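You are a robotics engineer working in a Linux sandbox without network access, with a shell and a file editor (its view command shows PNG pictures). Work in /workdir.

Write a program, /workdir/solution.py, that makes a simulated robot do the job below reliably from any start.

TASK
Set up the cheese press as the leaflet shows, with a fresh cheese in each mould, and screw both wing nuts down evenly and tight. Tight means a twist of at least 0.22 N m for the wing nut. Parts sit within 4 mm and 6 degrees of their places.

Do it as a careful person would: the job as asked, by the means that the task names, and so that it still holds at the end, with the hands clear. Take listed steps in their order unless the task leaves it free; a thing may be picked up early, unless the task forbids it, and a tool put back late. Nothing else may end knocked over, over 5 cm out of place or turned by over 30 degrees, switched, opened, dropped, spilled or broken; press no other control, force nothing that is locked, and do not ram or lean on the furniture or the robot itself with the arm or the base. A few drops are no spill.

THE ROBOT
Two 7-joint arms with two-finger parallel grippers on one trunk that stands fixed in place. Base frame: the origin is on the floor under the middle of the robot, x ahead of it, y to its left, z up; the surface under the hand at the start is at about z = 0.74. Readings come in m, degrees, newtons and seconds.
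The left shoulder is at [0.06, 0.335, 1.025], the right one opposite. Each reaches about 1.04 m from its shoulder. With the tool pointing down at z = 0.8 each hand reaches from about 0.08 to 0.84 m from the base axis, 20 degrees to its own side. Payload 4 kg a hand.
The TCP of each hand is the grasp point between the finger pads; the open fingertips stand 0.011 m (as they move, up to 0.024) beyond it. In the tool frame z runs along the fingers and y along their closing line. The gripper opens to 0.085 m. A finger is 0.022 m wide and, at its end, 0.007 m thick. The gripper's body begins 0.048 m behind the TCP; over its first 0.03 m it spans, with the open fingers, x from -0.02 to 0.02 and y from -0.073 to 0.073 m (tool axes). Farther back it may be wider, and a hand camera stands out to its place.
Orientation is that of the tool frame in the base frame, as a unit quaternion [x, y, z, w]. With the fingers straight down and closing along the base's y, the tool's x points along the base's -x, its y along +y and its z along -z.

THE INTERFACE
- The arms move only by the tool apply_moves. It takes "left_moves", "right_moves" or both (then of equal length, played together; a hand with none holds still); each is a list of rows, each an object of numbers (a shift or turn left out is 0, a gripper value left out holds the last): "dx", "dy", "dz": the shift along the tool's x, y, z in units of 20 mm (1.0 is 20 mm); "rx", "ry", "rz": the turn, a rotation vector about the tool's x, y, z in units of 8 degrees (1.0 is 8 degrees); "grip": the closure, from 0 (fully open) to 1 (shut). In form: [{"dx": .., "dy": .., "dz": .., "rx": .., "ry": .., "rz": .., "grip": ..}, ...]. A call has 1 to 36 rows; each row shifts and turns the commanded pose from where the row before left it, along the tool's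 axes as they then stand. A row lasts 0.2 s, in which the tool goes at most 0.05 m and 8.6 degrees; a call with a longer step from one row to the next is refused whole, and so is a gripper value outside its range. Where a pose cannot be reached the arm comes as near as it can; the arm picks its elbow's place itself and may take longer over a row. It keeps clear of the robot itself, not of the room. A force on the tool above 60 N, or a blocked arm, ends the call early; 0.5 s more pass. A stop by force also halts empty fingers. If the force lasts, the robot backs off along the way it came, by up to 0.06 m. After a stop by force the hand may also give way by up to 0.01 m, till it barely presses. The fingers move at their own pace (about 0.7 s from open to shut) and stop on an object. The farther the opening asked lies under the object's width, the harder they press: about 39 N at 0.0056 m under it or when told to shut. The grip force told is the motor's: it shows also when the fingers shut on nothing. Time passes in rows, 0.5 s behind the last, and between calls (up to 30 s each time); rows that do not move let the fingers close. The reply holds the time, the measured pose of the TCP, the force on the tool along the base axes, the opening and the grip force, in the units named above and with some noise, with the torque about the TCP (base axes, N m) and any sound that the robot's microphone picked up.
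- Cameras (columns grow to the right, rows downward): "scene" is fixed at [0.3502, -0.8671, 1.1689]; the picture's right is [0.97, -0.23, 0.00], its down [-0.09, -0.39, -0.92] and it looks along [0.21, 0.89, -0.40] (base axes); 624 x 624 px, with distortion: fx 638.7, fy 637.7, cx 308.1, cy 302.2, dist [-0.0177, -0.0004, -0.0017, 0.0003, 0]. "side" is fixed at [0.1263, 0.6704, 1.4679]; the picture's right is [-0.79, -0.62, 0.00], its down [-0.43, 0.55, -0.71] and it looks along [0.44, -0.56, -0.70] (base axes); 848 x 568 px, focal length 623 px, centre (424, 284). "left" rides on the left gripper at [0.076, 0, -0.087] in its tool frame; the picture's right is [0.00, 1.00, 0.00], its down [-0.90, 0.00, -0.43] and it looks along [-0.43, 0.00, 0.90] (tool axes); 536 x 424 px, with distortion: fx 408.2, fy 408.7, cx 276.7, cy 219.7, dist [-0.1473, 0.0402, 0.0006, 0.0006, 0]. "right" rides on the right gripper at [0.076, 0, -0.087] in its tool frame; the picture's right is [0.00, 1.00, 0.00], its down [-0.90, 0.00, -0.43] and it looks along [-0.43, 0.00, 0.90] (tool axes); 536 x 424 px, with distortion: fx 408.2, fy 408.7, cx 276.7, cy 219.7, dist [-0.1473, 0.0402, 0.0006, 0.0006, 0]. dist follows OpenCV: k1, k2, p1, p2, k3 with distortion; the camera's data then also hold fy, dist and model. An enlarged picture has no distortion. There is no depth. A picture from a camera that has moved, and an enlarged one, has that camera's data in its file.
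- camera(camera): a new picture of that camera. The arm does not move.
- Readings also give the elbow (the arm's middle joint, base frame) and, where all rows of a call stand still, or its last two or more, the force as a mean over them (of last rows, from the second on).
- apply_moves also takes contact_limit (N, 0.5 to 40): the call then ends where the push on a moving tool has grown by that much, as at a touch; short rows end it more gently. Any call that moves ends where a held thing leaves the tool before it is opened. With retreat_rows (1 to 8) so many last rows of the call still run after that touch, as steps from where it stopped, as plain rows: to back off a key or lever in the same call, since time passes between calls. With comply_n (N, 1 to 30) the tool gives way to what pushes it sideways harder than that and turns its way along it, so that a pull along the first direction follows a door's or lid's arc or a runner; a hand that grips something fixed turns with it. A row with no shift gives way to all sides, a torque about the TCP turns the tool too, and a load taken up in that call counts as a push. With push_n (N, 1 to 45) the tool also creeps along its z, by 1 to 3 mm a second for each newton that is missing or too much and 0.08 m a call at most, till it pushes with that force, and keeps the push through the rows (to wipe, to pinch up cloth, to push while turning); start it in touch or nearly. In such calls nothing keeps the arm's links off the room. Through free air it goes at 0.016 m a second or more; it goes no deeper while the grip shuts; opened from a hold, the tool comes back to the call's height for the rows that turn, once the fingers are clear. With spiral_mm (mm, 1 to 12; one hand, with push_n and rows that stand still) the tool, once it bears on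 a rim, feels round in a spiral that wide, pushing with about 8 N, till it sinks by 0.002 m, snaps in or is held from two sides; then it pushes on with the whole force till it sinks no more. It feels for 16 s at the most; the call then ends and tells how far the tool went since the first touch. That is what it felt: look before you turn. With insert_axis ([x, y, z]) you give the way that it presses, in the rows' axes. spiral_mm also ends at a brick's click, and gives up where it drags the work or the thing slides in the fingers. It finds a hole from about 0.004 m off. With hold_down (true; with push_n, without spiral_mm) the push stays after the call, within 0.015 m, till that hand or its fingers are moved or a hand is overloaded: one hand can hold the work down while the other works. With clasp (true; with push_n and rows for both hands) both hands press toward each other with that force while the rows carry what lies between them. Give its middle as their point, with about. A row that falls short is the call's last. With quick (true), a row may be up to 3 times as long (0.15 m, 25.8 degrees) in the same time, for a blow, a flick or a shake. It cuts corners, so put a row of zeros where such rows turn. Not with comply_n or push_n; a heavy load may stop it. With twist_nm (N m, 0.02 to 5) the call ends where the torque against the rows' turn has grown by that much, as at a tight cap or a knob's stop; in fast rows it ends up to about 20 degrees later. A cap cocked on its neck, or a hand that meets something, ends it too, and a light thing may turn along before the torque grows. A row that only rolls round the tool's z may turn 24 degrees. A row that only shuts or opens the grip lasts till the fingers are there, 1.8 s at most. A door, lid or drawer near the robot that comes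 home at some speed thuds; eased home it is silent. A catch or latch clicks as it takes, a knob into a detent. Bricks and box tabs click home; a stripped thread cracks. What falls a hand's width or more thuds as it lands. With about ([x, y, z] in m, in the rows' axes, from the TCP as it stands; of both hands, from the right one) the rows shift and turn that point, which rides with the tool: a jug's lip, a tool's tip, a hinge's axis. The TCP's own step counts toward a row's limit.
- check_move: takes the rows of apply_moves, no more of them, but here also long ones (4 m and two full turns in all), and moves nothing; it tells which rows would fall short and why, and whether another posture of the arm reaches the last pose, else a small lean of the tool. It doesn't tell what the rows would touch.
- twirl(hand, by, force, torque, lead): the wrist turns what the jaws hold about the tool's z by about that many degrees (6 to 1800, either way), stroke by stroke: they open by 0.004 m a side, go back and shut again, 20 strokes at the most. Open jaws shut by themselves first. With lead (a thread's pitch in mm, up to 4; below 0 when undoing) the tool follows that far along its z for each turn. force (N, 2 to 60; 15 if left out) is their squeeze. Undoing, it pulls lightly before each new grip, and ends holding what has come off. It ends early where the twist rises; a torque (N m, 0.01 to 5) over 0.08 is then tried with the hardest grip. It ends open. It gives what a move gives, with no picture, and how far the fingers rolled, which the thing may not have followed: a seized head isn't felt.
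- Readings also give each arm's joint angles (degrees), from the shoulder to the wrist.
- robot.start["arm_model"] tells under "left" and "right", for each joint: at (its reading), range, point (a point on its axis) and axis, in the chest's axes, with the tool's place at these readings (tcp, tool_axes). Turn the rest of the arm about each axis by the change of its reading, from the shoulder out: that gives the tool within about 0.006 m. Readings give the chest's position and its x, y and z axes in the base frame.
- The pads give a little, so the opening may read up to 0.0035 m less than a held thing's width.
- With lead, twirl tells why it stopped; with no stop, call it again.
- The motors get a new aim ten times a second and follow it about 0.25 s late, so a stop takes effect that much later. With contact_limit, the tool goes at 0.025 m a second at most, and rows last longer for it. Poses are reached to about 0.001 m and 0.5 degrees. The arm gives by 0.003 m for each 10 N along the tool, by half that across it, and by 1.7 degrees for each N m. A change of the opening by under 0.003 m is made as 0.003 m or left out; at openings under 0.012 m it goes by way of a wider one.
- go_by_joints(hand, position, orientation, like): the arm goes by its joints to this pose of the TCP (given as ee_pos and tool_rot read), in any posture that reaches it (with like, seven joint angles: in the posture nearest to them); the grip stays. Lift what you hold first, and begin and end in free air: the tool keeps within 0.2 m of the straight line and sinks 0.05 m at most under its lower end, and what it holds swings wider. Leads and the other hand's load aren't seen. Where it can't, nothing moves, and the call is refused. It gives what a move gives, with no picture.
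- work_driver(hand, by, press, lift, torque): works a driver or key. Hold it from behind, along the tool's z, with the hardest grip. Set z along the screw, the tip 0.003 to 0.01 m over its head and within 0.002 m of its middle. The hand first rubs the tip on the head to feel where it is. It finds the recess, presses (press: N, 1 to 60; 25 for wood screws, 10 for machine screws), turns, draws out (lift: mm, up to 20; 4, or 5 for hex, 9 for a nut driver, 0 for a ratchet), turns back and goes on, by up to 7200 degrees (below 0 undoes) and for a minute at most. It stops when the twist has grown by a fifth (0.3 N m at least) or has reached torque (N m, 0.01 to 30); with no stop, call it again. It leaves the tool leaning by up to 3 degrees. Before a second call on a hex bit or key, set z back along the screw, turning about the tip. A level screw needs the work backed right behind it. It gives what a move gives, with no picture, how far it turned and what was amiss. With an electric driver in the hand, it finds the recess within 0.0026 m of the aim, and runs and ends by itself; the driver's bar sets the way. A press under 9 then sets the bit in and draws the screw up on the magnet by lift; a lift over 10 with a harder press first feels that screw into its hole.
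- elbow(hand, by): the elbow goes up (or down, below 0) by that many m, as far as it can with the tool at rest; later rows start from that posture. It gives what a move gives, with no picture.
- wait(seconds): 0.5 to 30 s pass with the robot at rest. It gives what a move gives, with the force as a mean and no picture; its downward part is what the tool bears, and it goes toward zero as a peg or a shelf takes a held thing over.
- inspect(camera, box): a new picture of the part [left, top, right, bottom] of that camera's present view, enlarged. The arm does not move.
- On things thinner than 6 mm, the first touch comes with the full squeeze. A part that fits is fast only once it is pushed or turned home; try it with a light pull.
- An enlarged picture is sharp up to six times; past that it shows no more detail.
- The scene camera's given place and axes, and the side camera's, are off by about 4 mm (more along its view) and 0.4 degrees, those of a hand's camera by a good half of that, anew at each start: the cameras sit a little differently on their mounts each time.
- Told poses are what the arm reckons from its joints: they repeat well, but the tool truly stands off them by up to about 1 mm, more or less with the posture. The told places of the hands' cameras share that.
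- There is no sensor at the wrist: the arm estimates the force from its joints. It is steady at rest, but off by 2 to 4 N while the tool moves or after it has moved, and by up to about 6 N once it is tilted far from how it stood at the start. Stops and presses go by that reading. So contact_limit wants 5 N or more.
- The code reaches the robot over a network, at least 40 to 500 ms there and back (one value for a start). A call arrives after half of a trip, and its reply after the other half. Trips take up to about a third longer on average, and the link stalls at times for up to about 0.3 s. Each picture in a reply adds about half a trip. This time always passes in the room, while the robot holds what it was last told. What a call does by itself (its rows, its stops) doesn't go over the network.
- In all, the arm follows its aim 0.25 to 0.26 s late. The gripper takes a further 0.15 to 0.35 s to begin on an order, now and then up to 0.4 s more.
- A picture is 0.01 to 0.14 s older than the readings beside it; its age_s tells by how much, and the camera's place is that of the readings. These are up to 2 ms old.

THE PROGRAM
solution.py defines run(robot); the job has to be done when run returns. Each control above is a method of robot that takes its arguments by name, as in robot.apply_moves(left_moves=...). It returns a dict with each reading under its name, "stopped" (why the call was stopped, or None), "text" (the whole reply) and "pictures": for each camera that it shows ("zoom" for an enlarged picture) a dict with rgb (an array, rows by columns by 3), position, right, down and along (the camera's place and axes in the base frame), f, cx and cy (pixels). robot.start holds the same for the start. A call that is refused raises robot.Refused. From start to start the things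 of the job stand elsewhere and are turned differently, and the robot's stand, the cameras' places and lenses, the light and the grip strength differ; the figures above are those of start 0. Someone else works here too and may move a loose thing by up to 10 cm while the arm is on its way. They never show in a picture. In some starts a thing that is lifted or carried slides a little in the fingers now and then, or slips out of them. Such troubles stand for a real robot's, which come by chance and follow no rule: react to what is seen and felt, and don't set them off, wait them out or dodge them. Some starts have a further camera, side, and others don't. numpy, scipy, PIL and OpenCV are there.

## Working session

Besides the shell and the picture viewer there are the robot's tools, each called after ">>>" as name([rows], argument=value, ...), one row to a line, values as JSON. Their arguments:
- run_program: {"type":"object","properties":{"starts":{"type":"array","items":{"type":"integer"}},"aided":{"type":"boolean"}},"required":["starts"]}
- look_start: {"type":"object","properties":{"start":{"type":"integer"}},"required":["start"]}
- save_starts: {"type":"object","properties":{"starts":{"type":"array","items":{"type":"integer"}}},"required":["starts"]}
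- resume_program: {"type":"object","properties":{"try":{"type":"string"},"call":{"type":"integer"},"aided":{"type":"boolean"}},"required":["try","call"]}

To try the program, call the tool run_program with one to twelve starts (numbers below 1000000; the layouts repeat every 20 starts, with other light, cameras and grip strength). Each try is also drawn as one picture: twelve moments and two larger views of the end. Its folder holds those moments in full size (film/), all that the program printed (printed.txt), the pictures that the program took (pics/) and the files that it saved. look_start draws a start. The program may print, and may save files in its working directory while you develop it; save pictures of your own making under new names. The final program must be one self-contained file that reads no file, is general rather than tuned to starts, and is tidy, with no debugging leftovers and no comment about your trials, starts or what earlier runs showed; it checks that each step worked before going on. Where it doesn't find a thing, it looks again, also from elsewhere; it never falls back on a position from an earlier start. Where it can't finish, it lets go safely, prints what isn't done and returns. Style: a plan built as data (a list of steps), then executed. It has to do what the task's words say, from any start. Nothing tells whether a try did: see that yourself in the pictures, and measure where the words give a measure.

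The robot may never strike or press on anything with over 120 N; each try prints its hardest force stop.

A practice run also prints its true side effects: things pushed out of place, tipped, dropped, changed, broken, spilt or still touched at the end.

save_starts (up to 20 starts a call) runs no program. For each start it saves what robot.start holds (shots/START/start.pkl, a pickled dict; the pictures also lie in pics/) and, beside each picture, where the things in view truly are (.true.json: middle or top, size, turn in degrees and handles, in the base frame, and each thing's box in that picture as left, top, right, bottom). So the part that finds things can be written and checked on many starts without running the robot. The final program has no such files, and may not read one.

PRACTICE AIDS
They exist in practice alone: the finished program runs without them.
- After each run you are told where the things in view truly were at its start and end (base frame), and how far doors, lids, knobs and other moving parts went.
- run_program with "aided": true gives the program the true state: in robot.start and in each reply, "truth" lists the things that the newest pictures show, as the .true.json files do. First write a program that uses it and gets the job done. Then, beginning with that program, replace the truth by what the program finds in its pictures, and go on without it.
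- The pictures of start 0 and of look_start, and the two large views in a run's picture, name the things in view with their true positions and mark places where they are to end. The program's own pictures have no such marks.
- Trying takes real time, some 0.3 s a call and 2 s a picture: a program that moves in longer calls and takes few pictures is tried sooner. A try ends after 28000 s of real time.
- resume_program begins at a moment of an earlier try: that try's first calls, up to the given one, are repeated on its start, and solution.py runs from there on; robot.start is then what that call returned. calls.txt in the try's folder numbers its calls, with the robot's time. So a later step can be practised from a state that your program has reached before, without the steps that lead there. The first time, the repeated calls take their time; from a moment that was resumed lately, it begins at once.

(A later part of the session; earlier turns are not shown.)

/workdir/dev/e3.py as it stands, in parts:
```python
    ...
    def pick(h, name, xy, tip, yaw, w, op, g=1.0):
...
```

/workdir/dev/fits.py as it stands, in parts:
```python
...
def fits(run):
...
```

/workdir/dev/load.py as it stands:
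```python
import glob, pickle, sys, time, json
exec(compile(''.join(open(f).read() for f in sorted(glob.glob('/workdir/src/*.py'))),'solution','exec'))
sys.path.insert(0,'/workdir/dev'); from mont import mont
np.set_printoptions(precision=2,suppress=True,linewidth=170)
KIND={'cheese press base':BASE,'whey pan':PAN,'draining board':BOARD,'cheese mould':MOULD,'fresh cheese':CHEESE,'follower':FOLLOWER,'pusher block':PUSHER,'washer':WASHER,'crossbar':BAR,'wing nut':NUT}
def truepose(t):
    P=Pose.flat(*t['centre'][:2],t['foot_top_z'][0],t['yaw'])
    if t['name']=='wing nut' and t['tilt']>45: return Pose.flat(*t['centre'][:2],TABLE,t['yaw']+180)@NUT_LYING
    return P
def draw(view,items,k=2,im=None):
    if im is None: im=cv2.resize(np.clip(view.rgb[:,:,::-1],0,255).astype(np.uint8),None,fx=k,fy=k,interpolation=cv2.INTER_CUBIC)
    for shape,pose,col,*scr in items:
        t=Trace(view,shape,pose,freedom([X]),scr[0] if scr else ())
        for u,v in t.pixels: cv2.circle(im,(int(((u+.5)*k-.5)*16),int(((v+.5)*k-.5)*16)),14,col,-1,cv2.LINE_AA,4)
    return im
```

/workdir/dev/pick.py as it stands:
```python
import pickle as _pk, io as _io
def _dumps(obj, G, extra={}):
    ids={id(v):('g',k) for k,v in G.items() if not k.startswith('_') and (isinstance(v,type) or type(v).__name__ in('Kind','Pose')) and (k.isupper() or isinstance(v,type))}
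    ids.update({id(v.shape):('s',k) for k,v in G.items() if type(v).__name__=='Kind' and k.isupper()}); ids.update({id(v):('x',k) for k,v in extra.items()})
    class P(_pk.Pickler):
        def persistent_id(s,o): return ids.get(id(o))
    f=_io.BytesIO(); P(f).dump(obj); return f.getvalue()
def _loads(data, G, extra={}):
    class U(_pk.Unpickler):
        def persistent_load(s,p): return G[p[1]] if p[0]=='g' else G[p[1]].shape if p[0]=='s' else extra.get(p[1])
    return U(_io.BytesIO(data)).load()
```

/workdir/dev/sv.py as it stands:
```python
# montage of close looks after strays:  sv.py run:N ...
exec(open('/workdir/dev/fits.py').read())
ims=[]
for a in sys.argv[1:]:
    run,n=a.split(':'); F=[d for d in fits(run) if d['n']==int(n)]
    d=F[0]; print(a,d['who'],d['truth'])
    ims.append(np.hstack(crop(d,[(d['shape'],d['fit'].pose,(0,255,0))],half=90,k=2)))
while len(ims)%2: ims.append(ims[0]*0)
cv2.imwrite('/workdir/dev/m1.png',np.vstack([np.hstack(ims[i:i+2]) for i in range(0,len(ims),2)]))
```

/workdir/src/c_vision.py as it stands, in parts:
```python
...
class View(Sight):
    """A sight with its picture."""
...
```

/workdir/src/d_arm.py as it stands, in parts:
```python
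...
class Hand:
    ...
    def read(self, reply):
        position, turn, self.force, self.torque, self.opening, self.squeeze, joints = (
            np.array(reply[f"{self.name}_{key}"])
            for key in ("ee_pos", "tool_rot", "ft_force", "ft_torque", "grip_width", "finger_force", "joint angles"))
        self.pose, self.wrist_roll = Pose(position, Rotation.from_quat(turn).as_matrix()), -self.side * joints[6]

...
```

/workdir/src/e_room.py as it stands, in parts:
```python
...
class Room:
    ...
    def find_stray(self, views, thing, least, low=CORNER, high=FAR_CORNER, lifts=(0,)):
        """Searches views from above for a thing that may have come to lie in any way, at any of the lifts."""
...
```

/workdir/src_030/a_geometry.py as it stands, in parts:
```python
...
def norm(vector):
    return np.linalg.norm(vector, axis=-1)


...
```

```bash
cd /workdir; sed -n 322,385p runs/030_start11/log.txt | cut -c1-190; grep -n -B8 -A6 "above its place" runs/032_start36/log.txt | cut -c1-190 | head -60
```

```text
359 800s    #100 locate wing nut q 0.38 seen 0.65 doubt 0.29 dist 175 moved (-7.4 4.1 0.0) (-0.0 -0.0 -3.0) err(0.4 -2.6 -1.7) dyaw -1.2 tilt 119.5/90
359 800s    replan 0.0636 0.0
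359 800s  pick wing nut left cost 14.0 (342 52 763) yaw 88 lean 10 -> (355 -46 767) yaw 90 lean 52 table
361 804s    #101 locate wing nut q 0.75 seen 0.68 doubt 0.28 dist 179 moved (-0.1 -0.5 0.0) (-0.6 -16.8 -0.2) err(-0.8 -0.9 -0.0) dyaw -0.1 tilt 90.0/90
361 804s    #101 locate wing nut q 0.43 seen 0.63 doubt 0.22 dist 175 moved (-2.9 3.2 0.0) (-0.0 0.0 9.5) err(-1.9 3.0 -1.7) dyaw 9.6 tilt 119.5/90
362 809s    feel off (0.3 0.0 0.2) rot (-0.0 -0.2 -0.2) F [ 0.2  0.9 -2.3]
365 815s TROUBLE Trouble the fingers shut to 32.0 mm on the wing nut
366 817s  pick wing nut right cost 14.8 (342 49 764) yaw -92 lean 20 -> (355 -46 770) yaw -90 lean 42 table
369 828s    #102 locate wing nut q 0.62 seen 0.51 doubt 0.41 dist 185 moved (-6.7 2.6 0.0) (-0.5 -13.0 1.7) err(-0.2 0.7 0.0) dyaw -0.4 tilt 89.8/90
369 828s    #102 locate wing nut q 0.36 seen 0.54 doubt 0.26 dist 182 moved (-6.5 2.1 0.0) (-0.0 0.0 0.7) err(-0.2 0.4 -1.7) dyaw -1.4 tilt 119.5/90
369 828s    replan 0.0644 0.1
369 828s  pick wing nut right cost 14.8 (336 51 764) yaw -90 lean 20 -> (355 -46 770) yaw -90 lean 42 table
371 832s    #103 locate wing nut q 0.65 seen 0.61 doubt 0.62 dist 186 moved (-0.2 -0.4 0.0) (-0.0 -5.4 -0.3) err(-0.4 0.3 -0.0) dyaw -0.7 tilt 90.0/90
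371 832s    #103 locate wing nut q 0.35 seen 0.54 doubt 0.26 dist 182 moved (0.4 -1.7 0.0) (-0.0 -0.0 -2.3) err(-0.2 -0.8 -1.7) dyaw -2.7 tilt 119.5/90
371 832s    replan 0.0644 0.0
371 832s  pick wing nut left cost 11.4 (335 52 764) yaw 89 lean 40 -> (355 4 769) yaw 90 lean 22 table
374 842s    #104 locate wing nut q 0.77 seen 0.68 doubt 0.23 dist 141 moved (0.5 0.6 0.0) (-0.2 -16.7 0.4) err(0.2 0.9 0.0) dyaw -0.4 tilt 89.9/90
374 842s    #104 locate wing nut q 0.27 seen 0.67 doubt 0.28 dist 137 moved (-0.4 7.1 0.0) (-0.0 -0.0 7.5) err(0.5 7.6 -1.7) dyaw 6.8 tilt 119.5/90
374 842s    replan 0.0636 0.0
374 842s  pick wing nut right cost 14.8 (336 52 764) yaw -90 lean 20 -> (355 -46 770) yaw -90 lean 42 table
377 853s    #105 locate wing nut q 0.62 seen 0.54 doubt 0.45 dist 185 moved (-0.5 -0.3 0.0) (-0.1 -14.5 -0.1) err(-0.3 0.6 -0.0) dyaw -0.5 tilt 90.0/90
377 853s    #105 locate wing nut q 0.34 seen 0.54 doubt 0.26 dist 182 moved (-0.7 -1.1 0.0) (0.0 0.0 0.3) err(-0.5 -0.0 -1.7) dyaw -0.1 tilt 119.5/90
378 858s    feel off (-0.6 0.3 -0.1) rot (-0.0 -0.0 0.2) F [-0.2 -0.6  2. ]
379 860s    stop stopped in row 1 (right hand): the force on the tool passed its limit at 60 N (the readings are F [-0.6, -1.2, 1.1] Tz 0.06
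381 863s TROUBLE Trouble the fingers shut to 31.6 mm on the wing nut
382 864s  pick wing nut left cost 15.0 (336 54 763) yaw 90 lean 10 -> (355 -46 767) yaw 90 lean 52 table
385 875s    #106 locate wing nut q 0.76 seen 0.68 doubt 0.26 dist 177 moved (-6.4 2.9 0.0) (-0.1 -17.1 0.4) err(-0.6 -0.6 0.0) dyaw -0.1 tilt 89.9/90
385 875s    #106 locate wing nut q 0.49 seen 0.66 doubt 0.19 dist 173 moved (-8.4 5.8 0.0) (-0.0 -0.0 7.7) err(-1.4 2.6 -1.7) dyaw 7.2 tilt 119.5/90
387 882s    feel off (0.1 1.0 -1.0) rot (0.1 -0.3 -0.3) F [ 0.2 -0.7 -1.7]
390 888s TROUBLE Trouble the fingers shut to 34.0 mm on the wing nut
391 890s  pick wing nut right cost 15.8 (329 54 764) yaw -90 lean 20 -> (355 -46 770) yaw -90 lean 42 table
394 901s    #107 locate wing nut q 0.39 seen 0.54 doubt 0.74 dist 185 moved (-4.3 -5.8 0.0) (-0.0 -9.7 -0.7) err(-2.1 1.6 1.0) dyaw 8.2 tilt 90.1/120
394 901s    #107 locate wing nut q 0.70 seen 0.54 doubt 0.18 dist 182 moved (-1.4 -7.0 0.0) (0.0 -0.0 -9.2) err(-0.6 0.6 -0.7) dyaw -0.4 tilt 119.5/120
394 901s    replan 0.0644 0.1
394 901s  pick wing nut left cost 12.1 (324 45 762) yaw -99 lean 50 -> (330 40 767) yaw 90 lean 41 table
397 910s    #108 locate wing nut q 0.50 seen 0.66 doubt 0.44 dist 189 moved (0.7 -0.3 0.0) (-2.2 -13.3 -1.7) err(-0.3 0.3 1.0) dyaw -2.0 tilt 90.2/120
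397 910s    #108 locate wing nut q 0.72 seen 0.56 doubt 0.18 dist 184 moved (0.8 -0.3 0.0) (0.0 -0.0 -0.2) err(0.2 0.3 -0.7) dyaw -0.6 tilt 119.5/120
398 916s    feel off (0.3 0.4 -0.1) rot (0.0 -0.1 -0.2) F [ 0.2  0.1 -2.1]
401 920s    held 0.048 20.7
403 928s    #109 check_hold wing nut q 0.79 seen 0.51 doubt 0.60 dist 128 moved (0.0 0.0 -0.1) (-0.0 -0.2 0.3) err(-0.6 1.2 0.6) dyaw 0.4 tilt 28.1/29
403 928s    #109 check_hold wing nut q 0.79 seen 0.51 doubt 0.74 dist 128 moved (0.0 0.1 -0.1) (-0.1 -0.2 0.4) err(-0.6 1.3 0.5) dyaw 0.5 tilt 28.1/29
404 932s    stop stopped in row 14 (left hand): the held thing left the tool F [-0.3, 1.1, -2.5] Tz 0.22
404 932s TROUBLE Slipped the wing nut slipped out of the fingers
410 942s  stock wing n:(-0.6 -0.6 0.5)
410 942s  pick wing nut left cost 0.2 (329 45 766) yaw -160 lean 0 -> (504 179 921) yaw -135 lean 0 fine
412 947s    #112 locate wing nut q 0.79 seen 0.69 doubt 0.14 dist 181 moved (0.2 0.2 0.0) (0.0 0.0 -0.4) err(-0.4 -0.4 0.5) dyaw 0.2 tilt 0.0/0
413 952s    feel off (-0.1 0.3 0.3) rot (0.0 0.0 0.0) F [0.8 0.  0. ]
416 957s    held 0.0476 20.2
418 962s    #113 check_hold wing nut q 0.76 seen 0.61 doubt 0.51 dist 135 moved (0.1 0.2 -0.7) (-0.2 0.5 0.3) err(-0.0 -0.7 -0.5) dyaw 0.6 tilt 0.4/1
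418 962s    #113 check_hold wing nut q 0.77 seen 0.61 doubt 0.63 dist 135 moved (-0.1 -0.0 -1.2) (-0.3 0.5 0.3) err(-0.2 -0.9 -1.0) dyaw 0.7 tilt 0.4/1
418 962s    #113 locate washer q 0.78 seen 0.76 doubt 0.15 dist 144 moved (0.4 -0.7 0.0) (0.0 0.0 0.0) err(0.2 0.1 -0.0) tilt 0.0/0
418 962s    #113 locate rod q 0.67 seen 1.44 doubt 0.23 dist 131 moved (-0.6 -0.5 0.0) (0.0 0.0 0.0) err(1.2 0.1 -0.0)
420 966s    feel off (0.1 0.1 1.3) rot (0.2 0.1 -0.0) F [-0.5 -0.8  1.3]
421 966s    #114 check_hold wing nut q 0.77 seen 0.62 doubt 0.50 dist 135 moved (-0.1 -0.3 -0.3) (-0.8 -0.1 0.1) err(-0.0 -0.5 -0.7) dyaw 0.4 tilt 0.6/0
421 966s    #114 check_hold wing nut q 0.77 seen 0.61 doubt 0.63 dist 135 moved (-0.2 -0.5 -0.5) (-1.0 -0.0 0.1) err(-0.1 -0.5 -0.8) dyaw 0.4 tilt 0.8/0
426 977s DONE 15 fit the left wing nut cpu 97
428 982s    #115 locate wing nut q 0.72 seen 0.68 doubt 0.13 dist 159 moved (0.8 0.2 0.0) (0.0 0.0 -0.3) err(0.4 -0.3 0.1) dyaw 0.3 tilt 0.0/0
429 986s    feel off (0.4 -0.7 -0.8) rot (0.0 0.5 -0.0) F [ 1.6 -1.  -0.1]
432 993s  stroke y -52 (1728.0 20.0 0.6) z 893.91 twist 0.00 err(0.4 -0.3 0.4) dyaw 0.9 tilt 0.0/0
434 1001s    #116 locate wing nut q 0.70 seen 0.68 doubt 0.13 dist 159 moved (-0.3 -0.1 0.0) (0.0 0.0 -1.2) err(0.1 -0.4 0.4) dyaw -0.3 tilt 0.0/0
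435 1005s    feel off (-0.3 -0.2 -0.5) rot (-0.1 0.2 0.4) F [ 0.7  0.2 -1.2]
438 1012s  stroke y -52 (1530.6 20.0 0.6) z 893.29 twist 0.00 err(0.1 -0.4 -0.2) dyaw 1.0 tilt 0.0/0
440 1020s    #117 locate wing nut q 0.73 seen 0.68 doubt 0.13 dist 159 moved (-0.1 -0.1 0.0) (0.0 0.0 -1.2) err(-0.0 -0.4 -0.2) dyaw -0.2 tilt 0.0/0
441 1024s    feel off (0.5 0.2 -0.0) rot (0.1 0.1 0.4) F [ 1.3 -0.3 -1.1]
15-39 109s    #14 check_hold whey pan q 0.60 seen 0.27 doubt 0.64 dist 157 moved (0.1 0.2 0.5) (0.6 -0.0 -0.0) err(1.1 0.9 -2.9) dyaw 0.5 tilt 0.5/3
16-39 109s    #14 check_hold whey pan q 0.66 seen 0.26 doubt 0.69 dist 157 moved (0.1 1.2 0.7) (3.2 -0.3 0.0) err(1.1 1.5 -2.8) dyaw 0.6 tilt 3.0/3
17-39 109s    #14 locate base q 0.52 seen 0.32 doubt 0.23 dist 297 moved (-0.3 0.4 0.0) (0.0 0.0 -0.2) err(0.3 0.9 0.5) dyaw 0.2 tilt 0.0/0
18-39 109s    #14 locate base q 0.52 seen 0.32 doubt 0.23 dist 297 moved (-0.3 0.4 0.0) (0.0 0.0 -0.2) err(0.3 0.9 0.5) dyaw 0.2 tilt 0.0/0
19-39 109s    #14 locate base q 0.49 seen 0.73 doubt 0.16 dist 304 moved (0.1 -0.4 0.0) (0.0 0.0 0.2) err(0.5 0.5 0.5) dyaw 0.4 tilt 0.0/0
20-41 120s    feel off (0.3 -1.0 2.0) rot (0.0 -0.2 0.1) F [0.9 1.6 0.9]
21-42 120s    #15 check_hold whey pan q 0.57 seen 0.26 doubt 0.64 dist 157 moved (-0.2 0.2 0.5) (0.3 -0.0 -0.1) err(0.8 1.6 -2.2) dyaw 0.5 tilt 0.3/1
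22-42 120s    #15 check_hold whey pan q 0.63 seen 0.25 doubt 0.74 dist 157 moved (-0.5 -1.3 1.2) (-1.0 0.1 -0.2) err(0.5 0.3 -1.5) dyaw 0.4 tilt 1.1/1
23:42 120s TROUBLE Trouble the whey pan stays 4.5 mm above its place
24-45 126s    #16 check_hold whey pan q 0.60 seen 0.27 doubt 0.61 dist 156 moved (0.3 0.6 -1.3) (-1.3 0.1 0.1) err(0.6 1.4 -2.4) dyaw 0.5 tilt 1.4/1
25-45 126s    #16 check_hold whey pan q 0.63 seen 0.28 doubt 0.70 dist 156 moved (0.3 0.5 -1.8) (-1.6 0.1 0.2) err(0.7 1.3 -2.9) dyaw 0.5 tilt 1.7/1
26-45 126s    #16 locate base q 0.51 seen 0.40 doubt 0.22 dist 306 moved (0.3 0.0 0.0) (0.0 0.0 -0.0) err(0.7 0.6 0.5) dyaw 0.4 tilt 0.0/0
27-45 126s    #16 locate base q 0.51 seen 0.40 doubt 0.22 dist 306 moved (0.3 0.0 0.0) (0.0 0.0 -0.0) err(0.7 0.6 0.5) dyaw 0.4 tilt 0.0/0
28-47 130s    #17 check_hold whey pan q 0.63 seen 0.27 doubt 0.62 dist 157 moved (0.1 0.1 0.1) (0.3 -0.0 -0.0) err(1.2 1.1 -2.2) dyaw 0.5 tilt 0.3/1
29-47 130s    #17 check_hold whey pan q 0.64 seen 0.27 doubt 0.74 dist 157 moved (0.1 0.4 0.0) (1.1 -0.1 0.0) err(1.2 1.3 -2.3) dyaw 0.6 tilt 0.6/1
--
165-216 566s    feel off (-0.5 -0.4 0.2) rot (-0.1 0.0 0.1) F [-1.3  0.3  1.2]
166-219 571s    held 0.0157 19.8
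167-221 575s    #62 check_hold follower q 0.64 seen 0.67 doubt 0.42 dist 143 moved (-1.2 0.7 -0.8) (0.1 0.2 -0.0) err(0.6 -0.2 -2.1) tilt 0.1/0
168-221 575s    #62 check_hold follower q 0.68 seen 0.67 doubt 0.47 dist 143 moved (-1.6 0.9 -1.5) (0.2 0.4 -0.0) err(0.3 0.0 -2.7) tilt 0.2/0
169-221 575s    #62 locate mould q 0.73 seen 0.57 doubt 0.13 dist 196 moved (0.0 0.4 0.0) (0.0 0.0 0.0) err(0.8 0.3 0.0) tilt 0.0/0
170-222 579s    feel off (0.6 0.1 0.7) rot (0.0 0.3 0.2) F [0.5 0.3 1.1]
171-223 579s    #63 check_hold follower q 0.60 seen 0.61 doubt 0.43 dist 144 moved (0.0 -0.1 -0.1) (0.0 0.0 -0.0) err(-0.1 0.4 -2.2) tilt 0.1/0
172-223 579s    #63 check_hold follower q 0.68 seen 0.59 doubt 0.49 dist 144 moved (1.5 -1.2 0.9) (2.9 5.1 -0.0) err(2.6 -1.4 -1.2) tilt 5.9/0
173:223 579s TROUBLE Trouble the follower stays 3.1 mm above its place
174-226 584s    #64 check_hold follower q 0.50 seen 0.67 doubt 0.45 dist 142 moved (0.1 0.4 -0.1) (0.0 0.2 0.0) err(3.6 -0.9 -0.8) tilt 0.1/6
175-226 584s    #64 check_hold follower q 0.50 seen 0.72 doubt 0.60 dist 142 moved (2.6 -0.9 -2.4) (1.8 6.4 0.0) err(7.7 -2.7 -3.3) tilt 6.6/6
176-226 584s    #64 locate mould q 0.74 seen 0.55 doubt 0.13 dist 197 moved (0.3 0.2 0.0) (0.0 0.0 0.0) err(0.2 0.5 0.0) tilt 0.0/0
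177-227 588s    feel off (0.3 -0.5 2.3) rot (0.0 -0.2 -0.3) F [1.1 0.2 3.5]
178-228 588s    #65 check_hold follower q 0.45 seen 0.66 doubt 0.46 dist 142 moved (-1.4 0.5 0.1) (-0.1 -0.4 -0.0) err(2.8 -1.0 -1.4) tilt 0.9/3
179-228 588s    #65 check_hold follower q 0.65 seen 0.62 doubt 0.49 dist 142 moved (-0.7 -0.3 0.4) (1.7 6.2 0.0) err(5.2 -2.2 -1.2) tilt 6.0/3
180:228 588s TROUBLE Trouble the follower stays 4.1 mm above its place
181-231 592s    #66 check_hold follower q 0.40 seen 0.65 doubt 0.54 dist 142 moved (-2.0 0.7 -0.5) (0.1 0.5 -0.0) err(2.9 -0.9 -0.6) tilt 0.4/9
182-231 592s    #66 check_hold follower q 0.66 seen 0.66 doubt 0.48 dist 142 moved (-1.9 0.8 -2.0) (-2.4 -8.8 0.0) err(0.6 -0.1 -2.2) tilt 9.3/9
183-231 592s    #66 locate mould q 0.82 seen 0.48 doubt 0.12 dist 194 moved (-1.5 1.0 0.0) (0.0 0.0 0.0) err(0.7 0.4 0.0) tilt 0.0/0
184-233 598s    feel off (0.1 0.3 -0.3) rot (-0.2 -0.0 -0.1) F [-0.5  0.1  0.5]
185-234 598s    #67 check_hold follower q 0.66 seen 0.60 doubt 0.42 dist 145 moved (0.2 -0.0 0.2) (-0.0 -0.0 0.0) err(0.2 -0.3 -2.6) tilt 0.5/0
186-234 598s    #67 check_hold follower q 0.66 seen 0.61 doubt 0.49 dist 145 moved (0.3 -0.1 0.3) (-0.0 -0.1 0.0) err(0.2 -0.3 -2.4) tilt 0.5/0
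```

```bash
cd /workdir
cat > dev/s1.py <<'E'
# offline find_stray on saved cases
exec(open('/workdir/dev/load.py').read()); exec(open('/workdir/dev/pick.py').read())
def case(f):
    room,thing,vs,a,T=_loads(open(f,'rb').read(),globals()); return room,thing,[View(*v) for v in vs],a,T
if __name__=='__main__':
  for f in sys.argv[1:]:
    room,thing,views,a,T=case(f); t0=time.process_time(); room.find_stray(views,thing,*a)
    c=thing.pose(thing.kind.shape.bounds.mean(0)) if thing.pose else None
    print(f[9:-4],thing.kind.name[:8],'|',*['%s t%d'%(np.round(np.array(t['centre'])*1000).astype(int),t['tilt']) for t in T],'|',*(('NONE',) if c is None else (np.round(c*1000).astype(int),'t%d'%thing.pose.tilt,'awry'*thing.awry,'ERR %.0f'%(1000*min([norm(c-t['centre']) for t in T],default=-.001)))),'%.0fs'%(time.process_time()-t0),flush=True)
E
ls runs/032*/stray*.pkl | wc -l; grep -h " stray " runs/032*/log.txt | cut -c1-150
```

```text
40
63 148s  stray draining board truly (494 -19 758) tilt 0 | err(-0.9 1.0 -0.5) dyaw -0.2 tilt 0.0/0 cpu 22
100 243s  stray mould truly (688 445 770) tilt 90 | err(-1.8 -0.7 2.4) tilt 90.5/90 awry cpu 26
80 206s  stray mould truly (399 175 765) tilt 0 | err(-0.3 -0.3 0.0) tilt 0.0/0 cpu 23
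142 358s  stray cheese truly (379 105 762) tilt 180 | err(-0.1 0.7 1.0) tilt 0.0/180 cpu 25
175 448s  stray follower truly (655 222 756) tilt 0 | err(-0.9 -0.5 -1.5) tilt 0.0/0 cpu 34
256 645s  stray crossbar truly (622 -58 786) tilt 114 | err(-8.1 -4.0 -7.5) dyaw -0.0 tilt 92.0/114 awry cpu 21
265 686s  stray crossbar truly (622 -58 786) tilt 114 | err(21.5 -11.2 -9.0) dyaw -0.9 tilt 97.2/114 awry cpu 11
273 712s  stray crossbar truly (622 -58 786) tilt 114 | err(29.4 -14.4 -12.2) dyaw -0.9 tilt 96.9/114 awry cpu 11
281 740s  stray crossbar truly (622 -58 786) tilt 114 | err(2.5 -4.4 -6.3) dyaw -0.9 tilt 96.8/114 awry cpu 11
67 143s  stray draining board truly (532 159 804) tilt 0 | err(1.4 0.3 -1.1) dyaw 0.3 tilt 0.3/0 awry cpu 16
150 312s  stray cheese truly (439 222 766) tilt 90 | err(3.5 0.9 1.6) tilt 90.3/90 awry cpu 24
209 441s  stray follower truly (697 177 756) tilt 0 | err(-1.3 0.4 -11.4) tilt 163.4/0 awry cpu 38
127 274s  stray cheese truly (455 136 762) tilt 0 | err(-0.7 -1.9 1.0) tilt 0.0/0 cpu 26
163 360s  stray cheese truly (381 -22 762) tilt 180 | err(-3.7 4.1 29.7) tilt 0.9/0 awry cpu 24
215 484s  stray cheese truly (381 -22 762) tilt 180 | err(-0.2 -2.7 1.0) tilt 0.0/180 cpu 15
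249 557s  stray follower truly (595 352 756) tilt 0 | err(-1.7 -1.4 -1.5) tilt 0.0/0 cpu 38
268 627s  stray follower truly (446 32 756) tilt 0 | err(-0.5 -2.2 -1.5) tilt 0.0/0 cpu 39
277 674s  stray follower truly (425 93 756) tilt 0 | err(-1.5 -1.5 -1.5) tilt 0.0/0 cpu 13
309 743s  stray follower truly (423 346 756) tilt 0 | err(0.0 -1.8 -16.0) tilt 171.4/0 awry cpu 33
95 235s  stray mould truly (323 196 765) tilt 0 | err(-2.5 -0.3 0.0) tilt 0.0/0 cpu 23
107 287s  stray mould truly (372 175 765) tilt 0 | err(-1.2 0.8 0.0) tilt 0.0/0 cpu 12
154 394s  stray cheese truly (440 31 762) tilt 0 | err(-2.2 -1.1 1.0) tilt 0.0/0 cpu 23
188 486s  stray follower truly (419 -65 755) tilt 136 | err(-0.6 1.2 0.6) tilt 135.0/136 awry cpu 38
235 626s  stray follower truly (564 0 837) tilt 0 | err(0.1 0.5 -0.5) tilt 0.0/0 cpu 37
254 701s  stray pusher block truly |  awry cpu 19
271 765s  stray pusher block truly |  awry cpu 18
174 356s  stray pusher block truly (327 -44 755) tilt 0 | err(1.3 -1.0 0.0) tilt 0.0/0 cpu 16
210 443s  stray pusher block truly (416 86 755) tilt 0 | err(1.0 -1.5 0.0) tilt 0.0/0 cpu 18
245 524s  stray crossbar truly (764 -141 750) tilt 0 | err(-1.3 -0.8 0.0) dyaw -0.0 tilt 0.0/0 cpu 17
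311 660s  stray washer truly (492 -185 759) tilt 0 | err(-1.0 -0.9 0.0) tilt 0.0/0 cpu 9
81 199s  stray mould truly (479 -56 765) tilt 0 | err(1.2 0.7 0.0) tilt 0.0/0 cpu 26
189 445s  stray pusher block truly (121 -234 20) tilt 0 | err(-176.1 118.5 3.1) tilt 108.0/0 awry cpu 18
210 516s  stray pusher block truly (121 -234 20) tilt 0 | err(-169.9 116.6 -0.7) tilt 40.3/0 awry cpu 8
220 553s  stray pusher block truly (121 -234 20) tilt 0 | err(-168.5 116.5 -3.9) tilt 38.2/0 awry cpu 7
241 613s  stray pusher block truly (269 -492 24) tilt 90 (121 -234 20) tilt 0 | err(308.7 264.2 754.7) tilt 18.4/90 awry cpu 19
103 255s  stray mould truly (523 46 803) tilt 0 | err(1.3 -0.5 0.0) tilt 0.0/0 cpu 19
136 346s  stray cheese truly (377 68 766) tilt 90 | err(2.7 -1.0 -2.1) tilt 90.0/90 awry cpu 23
194 482s  stray follower truly (415 27 756) tilt 0 | err(-0.4 -1.5 -1.5) tilt 0.0/0 cpu 40
254 638s  stray pusher block truly (423 -16 758) tilt 90 | err(-0.1 -1.8 -1.4) tilt 89.8/90 awry cpu 21
271 704s  stray pusher block truly (376 -110 759) tilt 90 | err(-0.3 -1.8 -1.4) tilt 90.9/90 awry cpu 19
```

```bash
cd /workdir; awk '$1>=125 && $1<=245' runs/032_start25/log.txt | grep -v -E "feel off|check_hold" | cut -c1-175; echo; awk '$1>=236' runs/032_start31/log.txt | cut -c1-175 | head -64
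```

```text
127 274s  stray cheese truly (455 136 762) tilt 0 | err(-0.7 -1.9 1.0) tilt 0.0/0 cpu 26
129 305s    #42 examine cheese q 0.60 seen 1.06 doubt 0.51 dist 179 moved (-1.4 1.9 -1.1) (-0.2 0.4 0.0) err(-2.0 0.0 -0.1) tilt 0.5/0
129 305s    #42 examine cheese q 0.53 seen 1.06 doubt 0.15 dist 179 moved (-0.5 1.9 0.0) (0.0 0.0 0.0) err(-1.2 0.0 1.0) tilt 0.0/0
129 305s    #42 locate cheese q 0.53 seen 1.06 doubt 0.15 dist 179 moved (-0.5 1.9 0.0) (0.0 0.0 0.0) err(-1.2 0.0 1.0) tilt 0.0/0
129 305s    #42 locate cheese q 0.54 seen 1.06 doubt 0.15 dist 179 moved (-0.5 2.0 0.0) (0.0 0.0 0.0) err(-1.2 0.0 1.0) tilt 0.0/0
129 305s  pick cheese left cost 0.4 (454 136 790) yaw 135 lean 0 -> (556 -75 851) yaw 136 lean 0 fine
131 309s    #43 locate cheese q 0.55 seen 1.06 doubt 0.15 dist 185 moved (-0.1 0.2 0.0) (0.0 0.0 0.0) err(-1.4 0.2 1.0) tilt 0.0/0
131 309s    #43 locate cheese q 0.55 seen 1.06 doubt 0.15 dist 185 moved (-0.2 0.1 0.0) (0.0 0.0 0.0) err(-1.4 0.1 1.0) tilt 0.0/0
138 320s    held 0.0501 2.8
140 324s    #44 locate mould q 0.72 seen 0.57 doubt 0.14 dist 206 moved (-2.4 -0.6 0.0) (0.0 0.0 0.0) err(-1.4 0.6 0.0) tilt 0.0/0
148 334s    #47 examine cheese q 0.64 seen 0.79 doubt 1.13 dist 202 moved (-0.7 0.7 -1.4) (0.8 -0.5 -0.0) err(-1.0 0.6 -0.4) tilt 1.0/0
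148 334s    #47 examine cheese q 0.62 seen 0.77 doubt 0.17 dist 202 moved (-0.8 -0.4 0.0) (0.0 0.0 0.0) err(-0.8 -0.1 1.0) tilt 0.0/0
148 334s    #47 locate cheese q 0.62 seen 0.77 doubt 0.17 dist 202 moved (-0.8 -0.4 0.0) (0.0 0.0 0.0) err(-0.8 -0.1 1.0) tilt 0.0/0
148 334s DONE 5 fit the right cheese cpu 103
148 334s  pick cheese left cost 0.3 (505 277 790) yaw 180 lean 0 -> (553 17 851) yaw 151 lean 0 fine
150 338s    #48 locate cheese q 0.52 seen 1.06 doubt 0.16 dist 185 moved (-0.5 2.3 0.0) (0.0 0.0 0.0) err(-1.8 0.3 1.0) tilt 0.0/0
150 338s    #48 locate cheese q 0.52 seen 1.06 doubt 0.16 dist 185 moved (-0.5 2.3 0.0) (0.0 0.0 0.0) err(-1.8 0.3 1.0) tilt 0.0/0
152 344s    stop stopped in row 1 (left hand): the held thing left the tool F [-0.5, 0.1, 0.0] Tz 0.1
154 347s    held 0.0507 3.7
154 347s DROP cheese row 11 of 17
155 351s TROUBLE Slipped the cheese slipped out of the fingers
163 360s  stray cheese truly (381 -22 762) tilt 180 | err(-3.7 4.1 29.7) tilt 0.9/0 awry cpu 24
166 393s    #52 examine cheese q 0.41 seen 0.97 doubt 0.48 dist 151 moved (12.2 -3.7 -4.3) (-2.4 -5.9 0.1) err(6.1 1.3 25.2) tilt 6.6/0
166 393s  pick cheese right cost 0.3 (558 -73 852) yaw -120 lean 7 -> (553 17 851) yaw -149 lean 0 fine
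168 397s    #53 examine cheese q 0.54 seen 0.94 doubt 0.72 dist 184 moved (-0.7 7.7 -13.4) (6.6 -1.8 0.8) err(4.7 6.3 11.8) tilt 8.2/0
168 397s    replan 0.0703 0.0
168 397s  pick cheese right cost 0.4 (556 -71 838) yaw -90 lean 8 -> (553 17 851) yaw -149 lean 0 fine
170 400s    #54 examine cheese q 0.62 seen 0.80 doubt 1.10 dist 184 moved (-6.3 -7.9 -10.5) (-3.1 6.3 -0.0) err(1.0 -0.3 1.5) tilt 1.2/0
170 400s    replan 0.0703 0.0
170 400s  pick cheese right cost 0.4 (555 -76 828) yaw -105 lean 1 -> (553 17 851) yaw -149 lean 0 fine
172 402s    #55 examine cheese q 0.68 seen 0.53 doubt 1.87 dist 184 moved (-0.5 0.1 -0.1) (-0.2 0.8 0.0) err(0.9 -0.2 1.4) tilt 0.4/0
176 410s TROUBLE Trouble the fingers shut to 59.1 mm on the cheese
177 411s  pick cheese right cost 0.5 (556 -76 828) yaw -75 lean 0 -> (553 17 851) yaw -149 lean 0 fine
179 414s    #56 examine cheese q 0.65 seen 0.79 doubt 0.99 dist 184 moved (-0.5 -0.5 -0.3) (-0.4 0.3 -0.0) err(0.5 -0.5 1.1) tilt 0.3/0
183 421s TROUBLE Trouble the fingers shut to 59.1 mm on the cheese
184 423s  pick cheese right cost 0.6 (555 -76 828) yaw -150 lean 0 -> (553 17 851) yaw -149 lean 0 fine
186 426s    #57 examine cheese q 0.75 seen 0.63 doubt 1.05 dist 184 moved (-0.6 -0.4 -0.4) (-0.3 0.5 -0.0) err(0.0 -0.8 0.8) tilt 0.7/0
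190 433s TROUBLE Trouble the fingers shut to 59.6 mm on the cheese
191 435s  pick cheese right cost 0.7 (555 -77 827) yaw 120 lean 1 -> (553 17 851) yaw -149 lean 0 fine
193 440s    #58 examine cheese q 0.75 seen 0.61 doubt 1.05 dist 184 moved (-0.3 0.1 0.2) (0.6 -0.0 -0.0) err(-0.3 -1.0 0.9) tilt 0.4/0
197 448s TROUBLE Trouble the fingers shut to 59.6 mm on the cheese
198 449s  pick cheese left cost 0.9 (555 -77 828) yaw 90 lean 0 -> (553 17 851) yaw 151 lean 0 fine
201 458s    #59 examine cheese q 0.69 seen 0.69 doubt 1.08 dist 185 moved (-2.3 1.7 -1.6) (-0.1 -0.1 0.0) err(-1.6 1.7 -0.7) tilt 0.3/0
205 465s TROUBLE Trouble the fingers shut to 59.6 mm on the cheese
206 467s  pick cheese right cost 0.7 (552 -75 826) yaw 150 lean 0 -> (553 17 851) yaw -149 lean 0 fine
209 476s    #60 examine cheese q 0.54 seen 0.41 doubt 3.48 dist 177 moved (1.5 -4.5 -0.4) (-6.8 -4.7 0.0) err(-0.0 -1.0 -1.3) tilt 8.2/0
209 476s TROUBLE Missing the cheese is not where it was
215 484s  stray cheese truly (381 -22 762) tilt 180 | err(-0.2 -2.7 1.0) tilt 0.0/180 cpu 15
217 503s    #64 examine cheese q 0.60 seen 1.06 doubt 0.50 dist 178 moved (0.7 1.6 0.0) (-0.2 0.3 0.0) err(0.6 -0.9 1.0) tilt 0.4/180
217 503s    #64 examine cheese q 0.58 seen 1.06 doubt 0.14 dist 178 moved (0.9 1.8 0.0) (0.0 0.0 0.0) err(0.7 -0.9 1.0) tilt 0.0/180
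217 503s    #64 locate cheese q 0.58 seen 1.06 doubt 0.14 dist 178 moved (0.9 1.8 0.0) (0.0 0.0 0.0) err(0.7 -0.9 1.0) tilt 0.0/180
217 503s  pick cheese right cost 0.3 (382 -23 790) yaw -135 lean 0 -> (553 17 851) yaw -149 lean 0 fine
219 506s    #65 locate cheese q 0.62 seen 1.06 doubt 0.14 dist 183 moved (0.0 0.2 0.0) (0.0 0.0 0.0) err(0.7 -0.7 1.0) tilt 0.0/180
223 513s    held 0.0507 4.7
225 517s    #66 locate mould q 0.66 seen 0.55 doubt 0.15 dist 204 moved (5.2 -1.5 0.0) (0.0 0.0 0.0) err(1.2 -0.7 -0.0) tilt 0.0/0
233 528s    #69 examine cheese q 0.63 seen 0.81 doubt 1.10 dist 200 moved (0.4 -0.8 0.1) (-1.2 0.3 -0.0) err(0.0 -1.5 1.1) tilt 1.3/180
233 528s    #69 examine cheese q 0.64 seen 0.74 doubt 0.17 dist 200 moved (0.7 0.1 0.0) (0.0 0.0 0.0) err(0.2 -1.1 1.0) tilt 0.0/180
233 528s    #69 locate cheese q 0.64 seen 0.74 doubt 0.17 dist 200 moved (0.7 0.1 0.0) (0.0 0.0 0.0) err(0.2 -1.1 1.0) tilt 0.0/180
233 528s DONE 6 fit the left cheese cpu 149
233 528s  pick follower left cost 0.2 (592 350 779) yaw 180 lean 0 -> (559 -77 861) yaw 136 lean 0 fine
236 538s    #70 locate follower q 0.76 seen 0.96 doubt 0.13 dist 184 moved (-0.2 2.3 0.0) (0.0 0.0 0.0) err(-1.9 0.1 -0.5) tilt 0.0/0
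240 545s    held 0.016 37.7
240 545s DROP follower row 8 of 28
241 547s    stop stopped in row 4 (left hand): the held thing left the tool F [0.1, -0.3, -1.1] Tz -0.07
241 547s TROUBLE Slipped the follower slipped out of the fingers

236 511s    held 0.034 35.0
236 511s DROP crossbar row 0 of 18
237 513s TROUBLE Slipped the crossbar slipped out of the fingers
245 524s  stray crossbar truly (764 -141 750) tilt 0 | err(-1.3 -0.8 0.0) dyaw -0.0 tilt 0.0/0 cpu 17
247 546s    #72 examine crossbar q 0.85 seen 0.53 doubt 1.29 dist 209 moved (0.1 0.0 -1.2) (-0.6 0.1 -0.0) err(-1.3 -0.7 -1.2) dyaw -0.1 tilt 0.6/0
247 546s    #72 examine crossbar q 0.79 seen 0.53 doubt 0.21 dist 209 moved (-0.2 -0.1 0.0) (0.0 0.0 -0.1) err(-1.6 -0.9 0.0) dyaw -0.1 tilt 0.0/0
247 546s    #72 locate crossbar q 0.79 seen 0.54 doubt 0.21 dist 209 moved (-0.2 -0.1 0.0) (0.0 0.0 -0.1) err(-1.6 -0.9 0.0) dyaw -0.1 tilt 0.0/0
247 546s  pick crossbar right cost 1.7 (807 -140 768) yaw -178 lean 20 -> (503 106 892) yaw -91 lean 20 fine
249 548s    #73 locate crossbar q 0.79 seen 0.41 doubt 0.26 dist 212 moved (0.1 0.0 0.0) (0.0 0.0 0.0) err(-1.5 -0.8 0.0) dyaw -0.1 tilt 0.0/0
250 553s    feel off (-0.3 0.3 -0.2) rot (0.1 -0.2 0.1) F [-2.6  0.   0.6]
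253 558s    held 0.034 34.8
255 563s    #74 check_hold crossbar q 0.74 seen 0.29 doubt 1.17 dist 162 moved (-0.0 0.8 0.8) (-1.2 0.0 -0.1) err(0.0 -2.2 0.3) dyaw 0.5 tilt 1.2/0
255 563s    #74 check_hold crossbar q 0.79 seen 0.27 doubt 2.02 dist 162 moved (-0.1 1.5 0.2) (-1.3 0.0 -0.1) err(-0.1 -1.5 -0.3) dyaw 0.4 tilt 1.3/0
255 563s    #74 locate base q 0.63 seen 0.22 doubt 0.36 dist 310 moved (3.0 -0.1 0.0) (0.0 0.0 2.0) err(0.4 -1.7 0.5) dyaw -0.3 tilt 0.0/0
255 563s    #74 locate rod q 0.80 seen 2.02 doubt 0.19 dist 157 moved (-0.1 0.0 0.0) (0.0 0.0 0.0) err(1.0 -1.7 -0.0)
257 568s    feel off (-0.7 0.3 0.1) rot (-0.2 0.1 0.3) F [-1.6  1.   0.5]
258 568s    #75 check_hold crossbar q 0.67 seen 0.29 doubt 1.30 dist 160 moved (0.3 0.4 0.3) (-0.4 -0.0 0.1) err(0.6 -1.4 0.8) dyaw 0.2 tilt 0.7/1
258 568s    #75 check_hold crossbar q 0.71 seen 0.30 doubt 1.58 dist 160 moved (0.6 0.1 3.3) (-2.1 -0.0 0.3) err(0.9 -1.4 3.8) dyaw 0.3 tilt 2.3/1
259 570s    stop stopped in row 5 (right hand): CONTACT F [-2.8, 0.0, -1.4] Tz -0.01
259 570s    feel off (-0.2 0.1 20.5) rot (-0.0 0.1 0.3) F [-2.8  0.  -1.4]
260 570s    #76 check_hold crossbar q 0.65 seen 0.27 doubt 1.31 dist 160 moved (-0.1 0.1 0.1) (-0.2 -0.0 -0.0) err(-0.1 -1.2 0.9) dyaw 0.1 tilt 0.7/1
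260 570s    #76 check_hold crossbar q 0.68 seen 0.27 doubt 2.13 dist 160 moved (-0.0 0.1 0.9) (-1.0 -0.0 0.0) err(-0.0 -1.1 1.7) dyaw 0.1 tilt 1.4/1
260 570s TROUBLE Trouble the crossbar stays 21.5 mm above its place
263 574s    #77 check_hold crossbar q 0.76 seen 0.27 doubt 1.26 dist 160 moved (-0.2 -0.0 -0.3) (0.2 0.0 -0.1) err(-0.0 -1.7 0.0) dyaw 0.5 tilt 0.2/1
263 574s    #77 check_hold crossbar q 0.76 seen 0.27 doubt 2.11 dist 160 moved (-0.3 0.1 -1.0) (0.6 0.0 -0.2) err(-0.1 -1.7 -0.7) dyaw 0.5 tilt 0.6/1
263 574s    #77 locate base q 0.65 seen 0.25 doubt 0.34 dist 309 moved (-0.5 -0.1 0.0) (0.0 0.0 -0.1) err(-0.2 -1.8 0.5) dyaw -0.4 tilt 0.0/0
263 574s    #77 locate rod q 0.74 seen 2.02 doubt 0.20 dist 160 moved (-0.1 -0.0 0.0) (0.0 0.0 0.0) err(0.5 -1.8 -0.0)
265 579s    feel off (0.1 0.2 0.3) rot (-0.1 -0.3 -0.1) F [-1.4  0.  -0.3]
266 579s    #78 check_hold crossbar q 0.68 seen 0.29 doubt 1.29 dist 160 moved (0.3 0.0 -0.1) (-0.0 0.0 0.1) err(-0.4 -1.3 0.2) dyaw 0.6 tilt 0.4/1
266 579s    #78 check_hold crossbar q 0.73 seen 0.27 doubt 1.91 dist 160 moved (0.7 -0.5 3.9) (-1.9 -0.0 0.3) err(0.1 -1.6 4.2) dyaw 0.8 tilt 2.1/1
266 579s TROUBLE Trouble the crossbar stays 8.4 mm above its place
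269 584s    #79 check_hold crossbar q 0.69 seen 0.29 doubt 1.18 dist 157 moved (-0.2 0.1 -0.1) (0.0 -0.0 -0.0) err(0.3 -1.3 4.1) dyaw 0.5 tilt 0.2/3
269 584s    #79 check_hold crossbar q 0.74 seen 0.27 doubt 2.01 dist 157 moved (-0.7 0.8 -4.6) (2.3 0.0 -0.3) err(-0.3 -0.9 -0.3) dyaw 0.2 tilt 2.1/3
269 584s    #79 locate base q 0.66 seen 0.24 doubt 0.35 dist 308 moved (-0.3 0.1 0.0) (0.0 0.0 -0.1) err(-0.6 -1.7 0.5) dyaw -0.5 tilt 0.0/0
269 584s    #79 locate rod q 0.75 seen 2.02 doubt 0.20 dist 160 moved (0.0 -0.0 0.0) (0.0 0.0 0.0) err(0.4 -1.7 -0.0)
271 588s    feel off (0.1 -0.0 0.8) rot (-0.4 0.1 -0.7) F [-3.6 -1.5  1.3]
272 588s    #80 check_hold crossbar q 0.65 seen 0.29 doubt 1.19 dist 157 moved (-0.2 -0.1 0.2) (-0.3 -0.0 -0.5) err(0.7 -1.9 4.2) dyaw 0.4 tilt 0.7/3
272 588s    #80 check_hold crossbar q 0.71 seen 0.27 doubt 2.01 dist 157 moved (-1.1 0.5 -3.6) (1.5 -0.0 -0.9) err(-0.2 -1.6 0.5) dyaw -0.1 tilt 1.2/3
273 592s    feel off (-0.7 0.4 3.5) rot (-0.7 -0.1 -0.5) F [-2.7  1.   5.4]
274 592s    #81 check_hold crossbar q 0.73 seen 0.25 doubt 1.18 dist 160 moved (-0.2 0.1 0.2) (-0.6 0.0 -0.0) err(-0.1 -1.2 -0.6) dyaw 0.0 tilt 0.3/1
274 592s    #81 check_hold crossbar q 0.72 seen 0.24 doubt 2.29 dist 160 moved (-0.2 0.2 0.2) (-0.8 0.0 -0.0) err(-0.1 -1.1 -0.6) dyaw 0.0 tilt 0.1/1
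278 596s    #82 examine crossbar q 0.80 seen 0.35 doubt 1.84 dist 183 moved (0.6 -1.1 -1.0) (-0.6 0.5 -0.1) err(0.4 -0.9 -1.0) dyaw -0.0 tilt 0.8/0
278 596s    #82 examine crossbar q 0.66 seen 0.35 doubt 0.32 dist 183 moved (0.6 -1.7 0.0) (0.0 0.0 -0.1) err(0.4 -1.6 0.0) dyaw -0.1 tilt 0.0/0
278 596s    #82 locate crossbar q 0.66 seen 0.35 doubt 0.31 dist 183 moved (0.6 -1.7 0.0) (0.0 0.0 -0.1) err(0.4 -1.6 0.0) dyaw -0.1 tilt 0.0/0
278 596s DONE 11 fit the crossbar cpu 131
278 596s  pick washer right cost 0.3 (482 -235 776) yaw -150 lean 0 -> (505 -54 909) yaw -89 lean 0 fine
280 601s    #83 locate washer q 0.80 seen 0.91 doubt 0.15 dist 172 moved (0.3 0.0 0.0) (0.0 0.0 0.0) err(-0.5 -0.4 0.0) tilt 0.0/0
281 605s    feel off (0.3 0.3 0.7) rot (0.1 -0.2 0.0) F [-2.1 -1.   1.7]
284 610s    held 0.0275 34.7
286 613s    #84 check_hold washer q 0.85 seen 0.70 doubt 0.59 dist 132 moved (0.0 1.1 -0.0) (-0.5 -0.0 0.0) err(0.3 -1.1 -0.1) tilt 0.3/1
286 613s    #84 check_hold washer q 0.85 seen 0.70 doubt 1.41 dist 132 moved (0.0 0.9 -0.3) (-1.0 -0.0 0.0) err(0.3 -1.3 -0.4) tilt 0.9/1
286 613s    #84 locate crossbar q 0.60 seen 0.29 doubt 0.56 dist 165 moved (-0.2 0.9 0.0) (0.0 0.0 0.2) err(0.2 -0.7 0.0) dyaw 0.1 tilt 0.0/0
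286 613s    #84 locate rod q 0.37 seen 1.51 doubt 0.29 dist 130 moved (-7.5 2.4 0.0) (0.0 0.0 0.0) err(-22.8 2.3 -0.0)
286 613s    #84 locate rod q 0.70 seen 1.78 doubt 0.21 dist 130 moved (15.2 -0.9 0.0) (0.0 0.0 0.0) err(-0.2 -1.0 -0.0)
288 619s    feel off (-0.1 0.2 0.6) rot (-0.1 -0.1 -0.1) F [-2.8  0.   1.8]
289 619s    #85 check_hold washer q 0.85 seen 0.64 doubt 0.60 dist 132 moved (-0.0 0.0 0.0) (-0.1 -0.0 -0.0) err(-0.1 -0.7 0.2) tilt 0.2/0
289 619s    #85 check_hold washer q 0.85 seen 0.66 doubt 1.43 dist 132 moved (-0.0 0.1 0.1) (-0.1 -0.0 -0.0) err(-0.1 -0.6 0.3) tilt 0.2/0
293 623s    #86 examine washer q 0.85 seen 0.43 doubt 1.84 dist 161 moved (-0.3 0.1 -0.6) (0.6 16.8 0.0) err(0.0 -0.5 1.3) tilt 16.8/19
293 623s    #86 examine washer q 0.36 seen 0.83 doubt 0.23 dist 161 moved (1.1 -0.4 0.0) (0.0 0.0 0.0) err(0.8 -1.0 2.0) tilt 0.0/19
295 629s    #87 examine washer q 0.80 seen 1.55 doubt 0.32 dist 161 moved (-0.5 -0.1 -0.6) (0.6 17.1 -0.0) err(-0.2 -0.7 1.3) tilt 17.1/19
295 629s    #87 examine washer q 0.41 seen 1.64 doubt 0.17 dist 161 moved (-0.2 0.4 0.0) (0.0 0.0 0.0) err(-0.5 -0.2 2.0) tilt 0.0/19
295 629s TROUBLE Trouble the washer does not sit in its place
296 632s  pick washer right cost 0.4 (490 -186 776) yaw -150 lean 0 -> (521 -54 909) yaw -89 lean 0 fine
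298 638s    #88 locate washer q 0.79 seen 0.91 doubt 0.15 dist 171 moved (0.6 0.1 0.0) (0.0 0.0 0.0) err(-0.6 -1.1 0.0) tilt 0.0/0
```

```bash
cd /workdir; cat > dev/pv.py <<'E'
# whole pictures by fit number:  pv.py run N N ...
exec(open('/workdir/dev/fits.py').read())
F=fits(sys.argv[1]); ims=[cv2.imread([d for d in F if d['n']==int(n)][0]['file']) for n in sys.argv[2:]]
while len(ims)%3: ims.append(ims[0]*0)
cv2.imwrite('/workdir/dev/m1.png',np.vstack([np.hstack(ims[i:i+3]) for i in range(0,len(ims),3)]))
E
python dev/pv.py 032_start31 74 76 78 79 80 81 82 84 86
```

```text
(no output)
```

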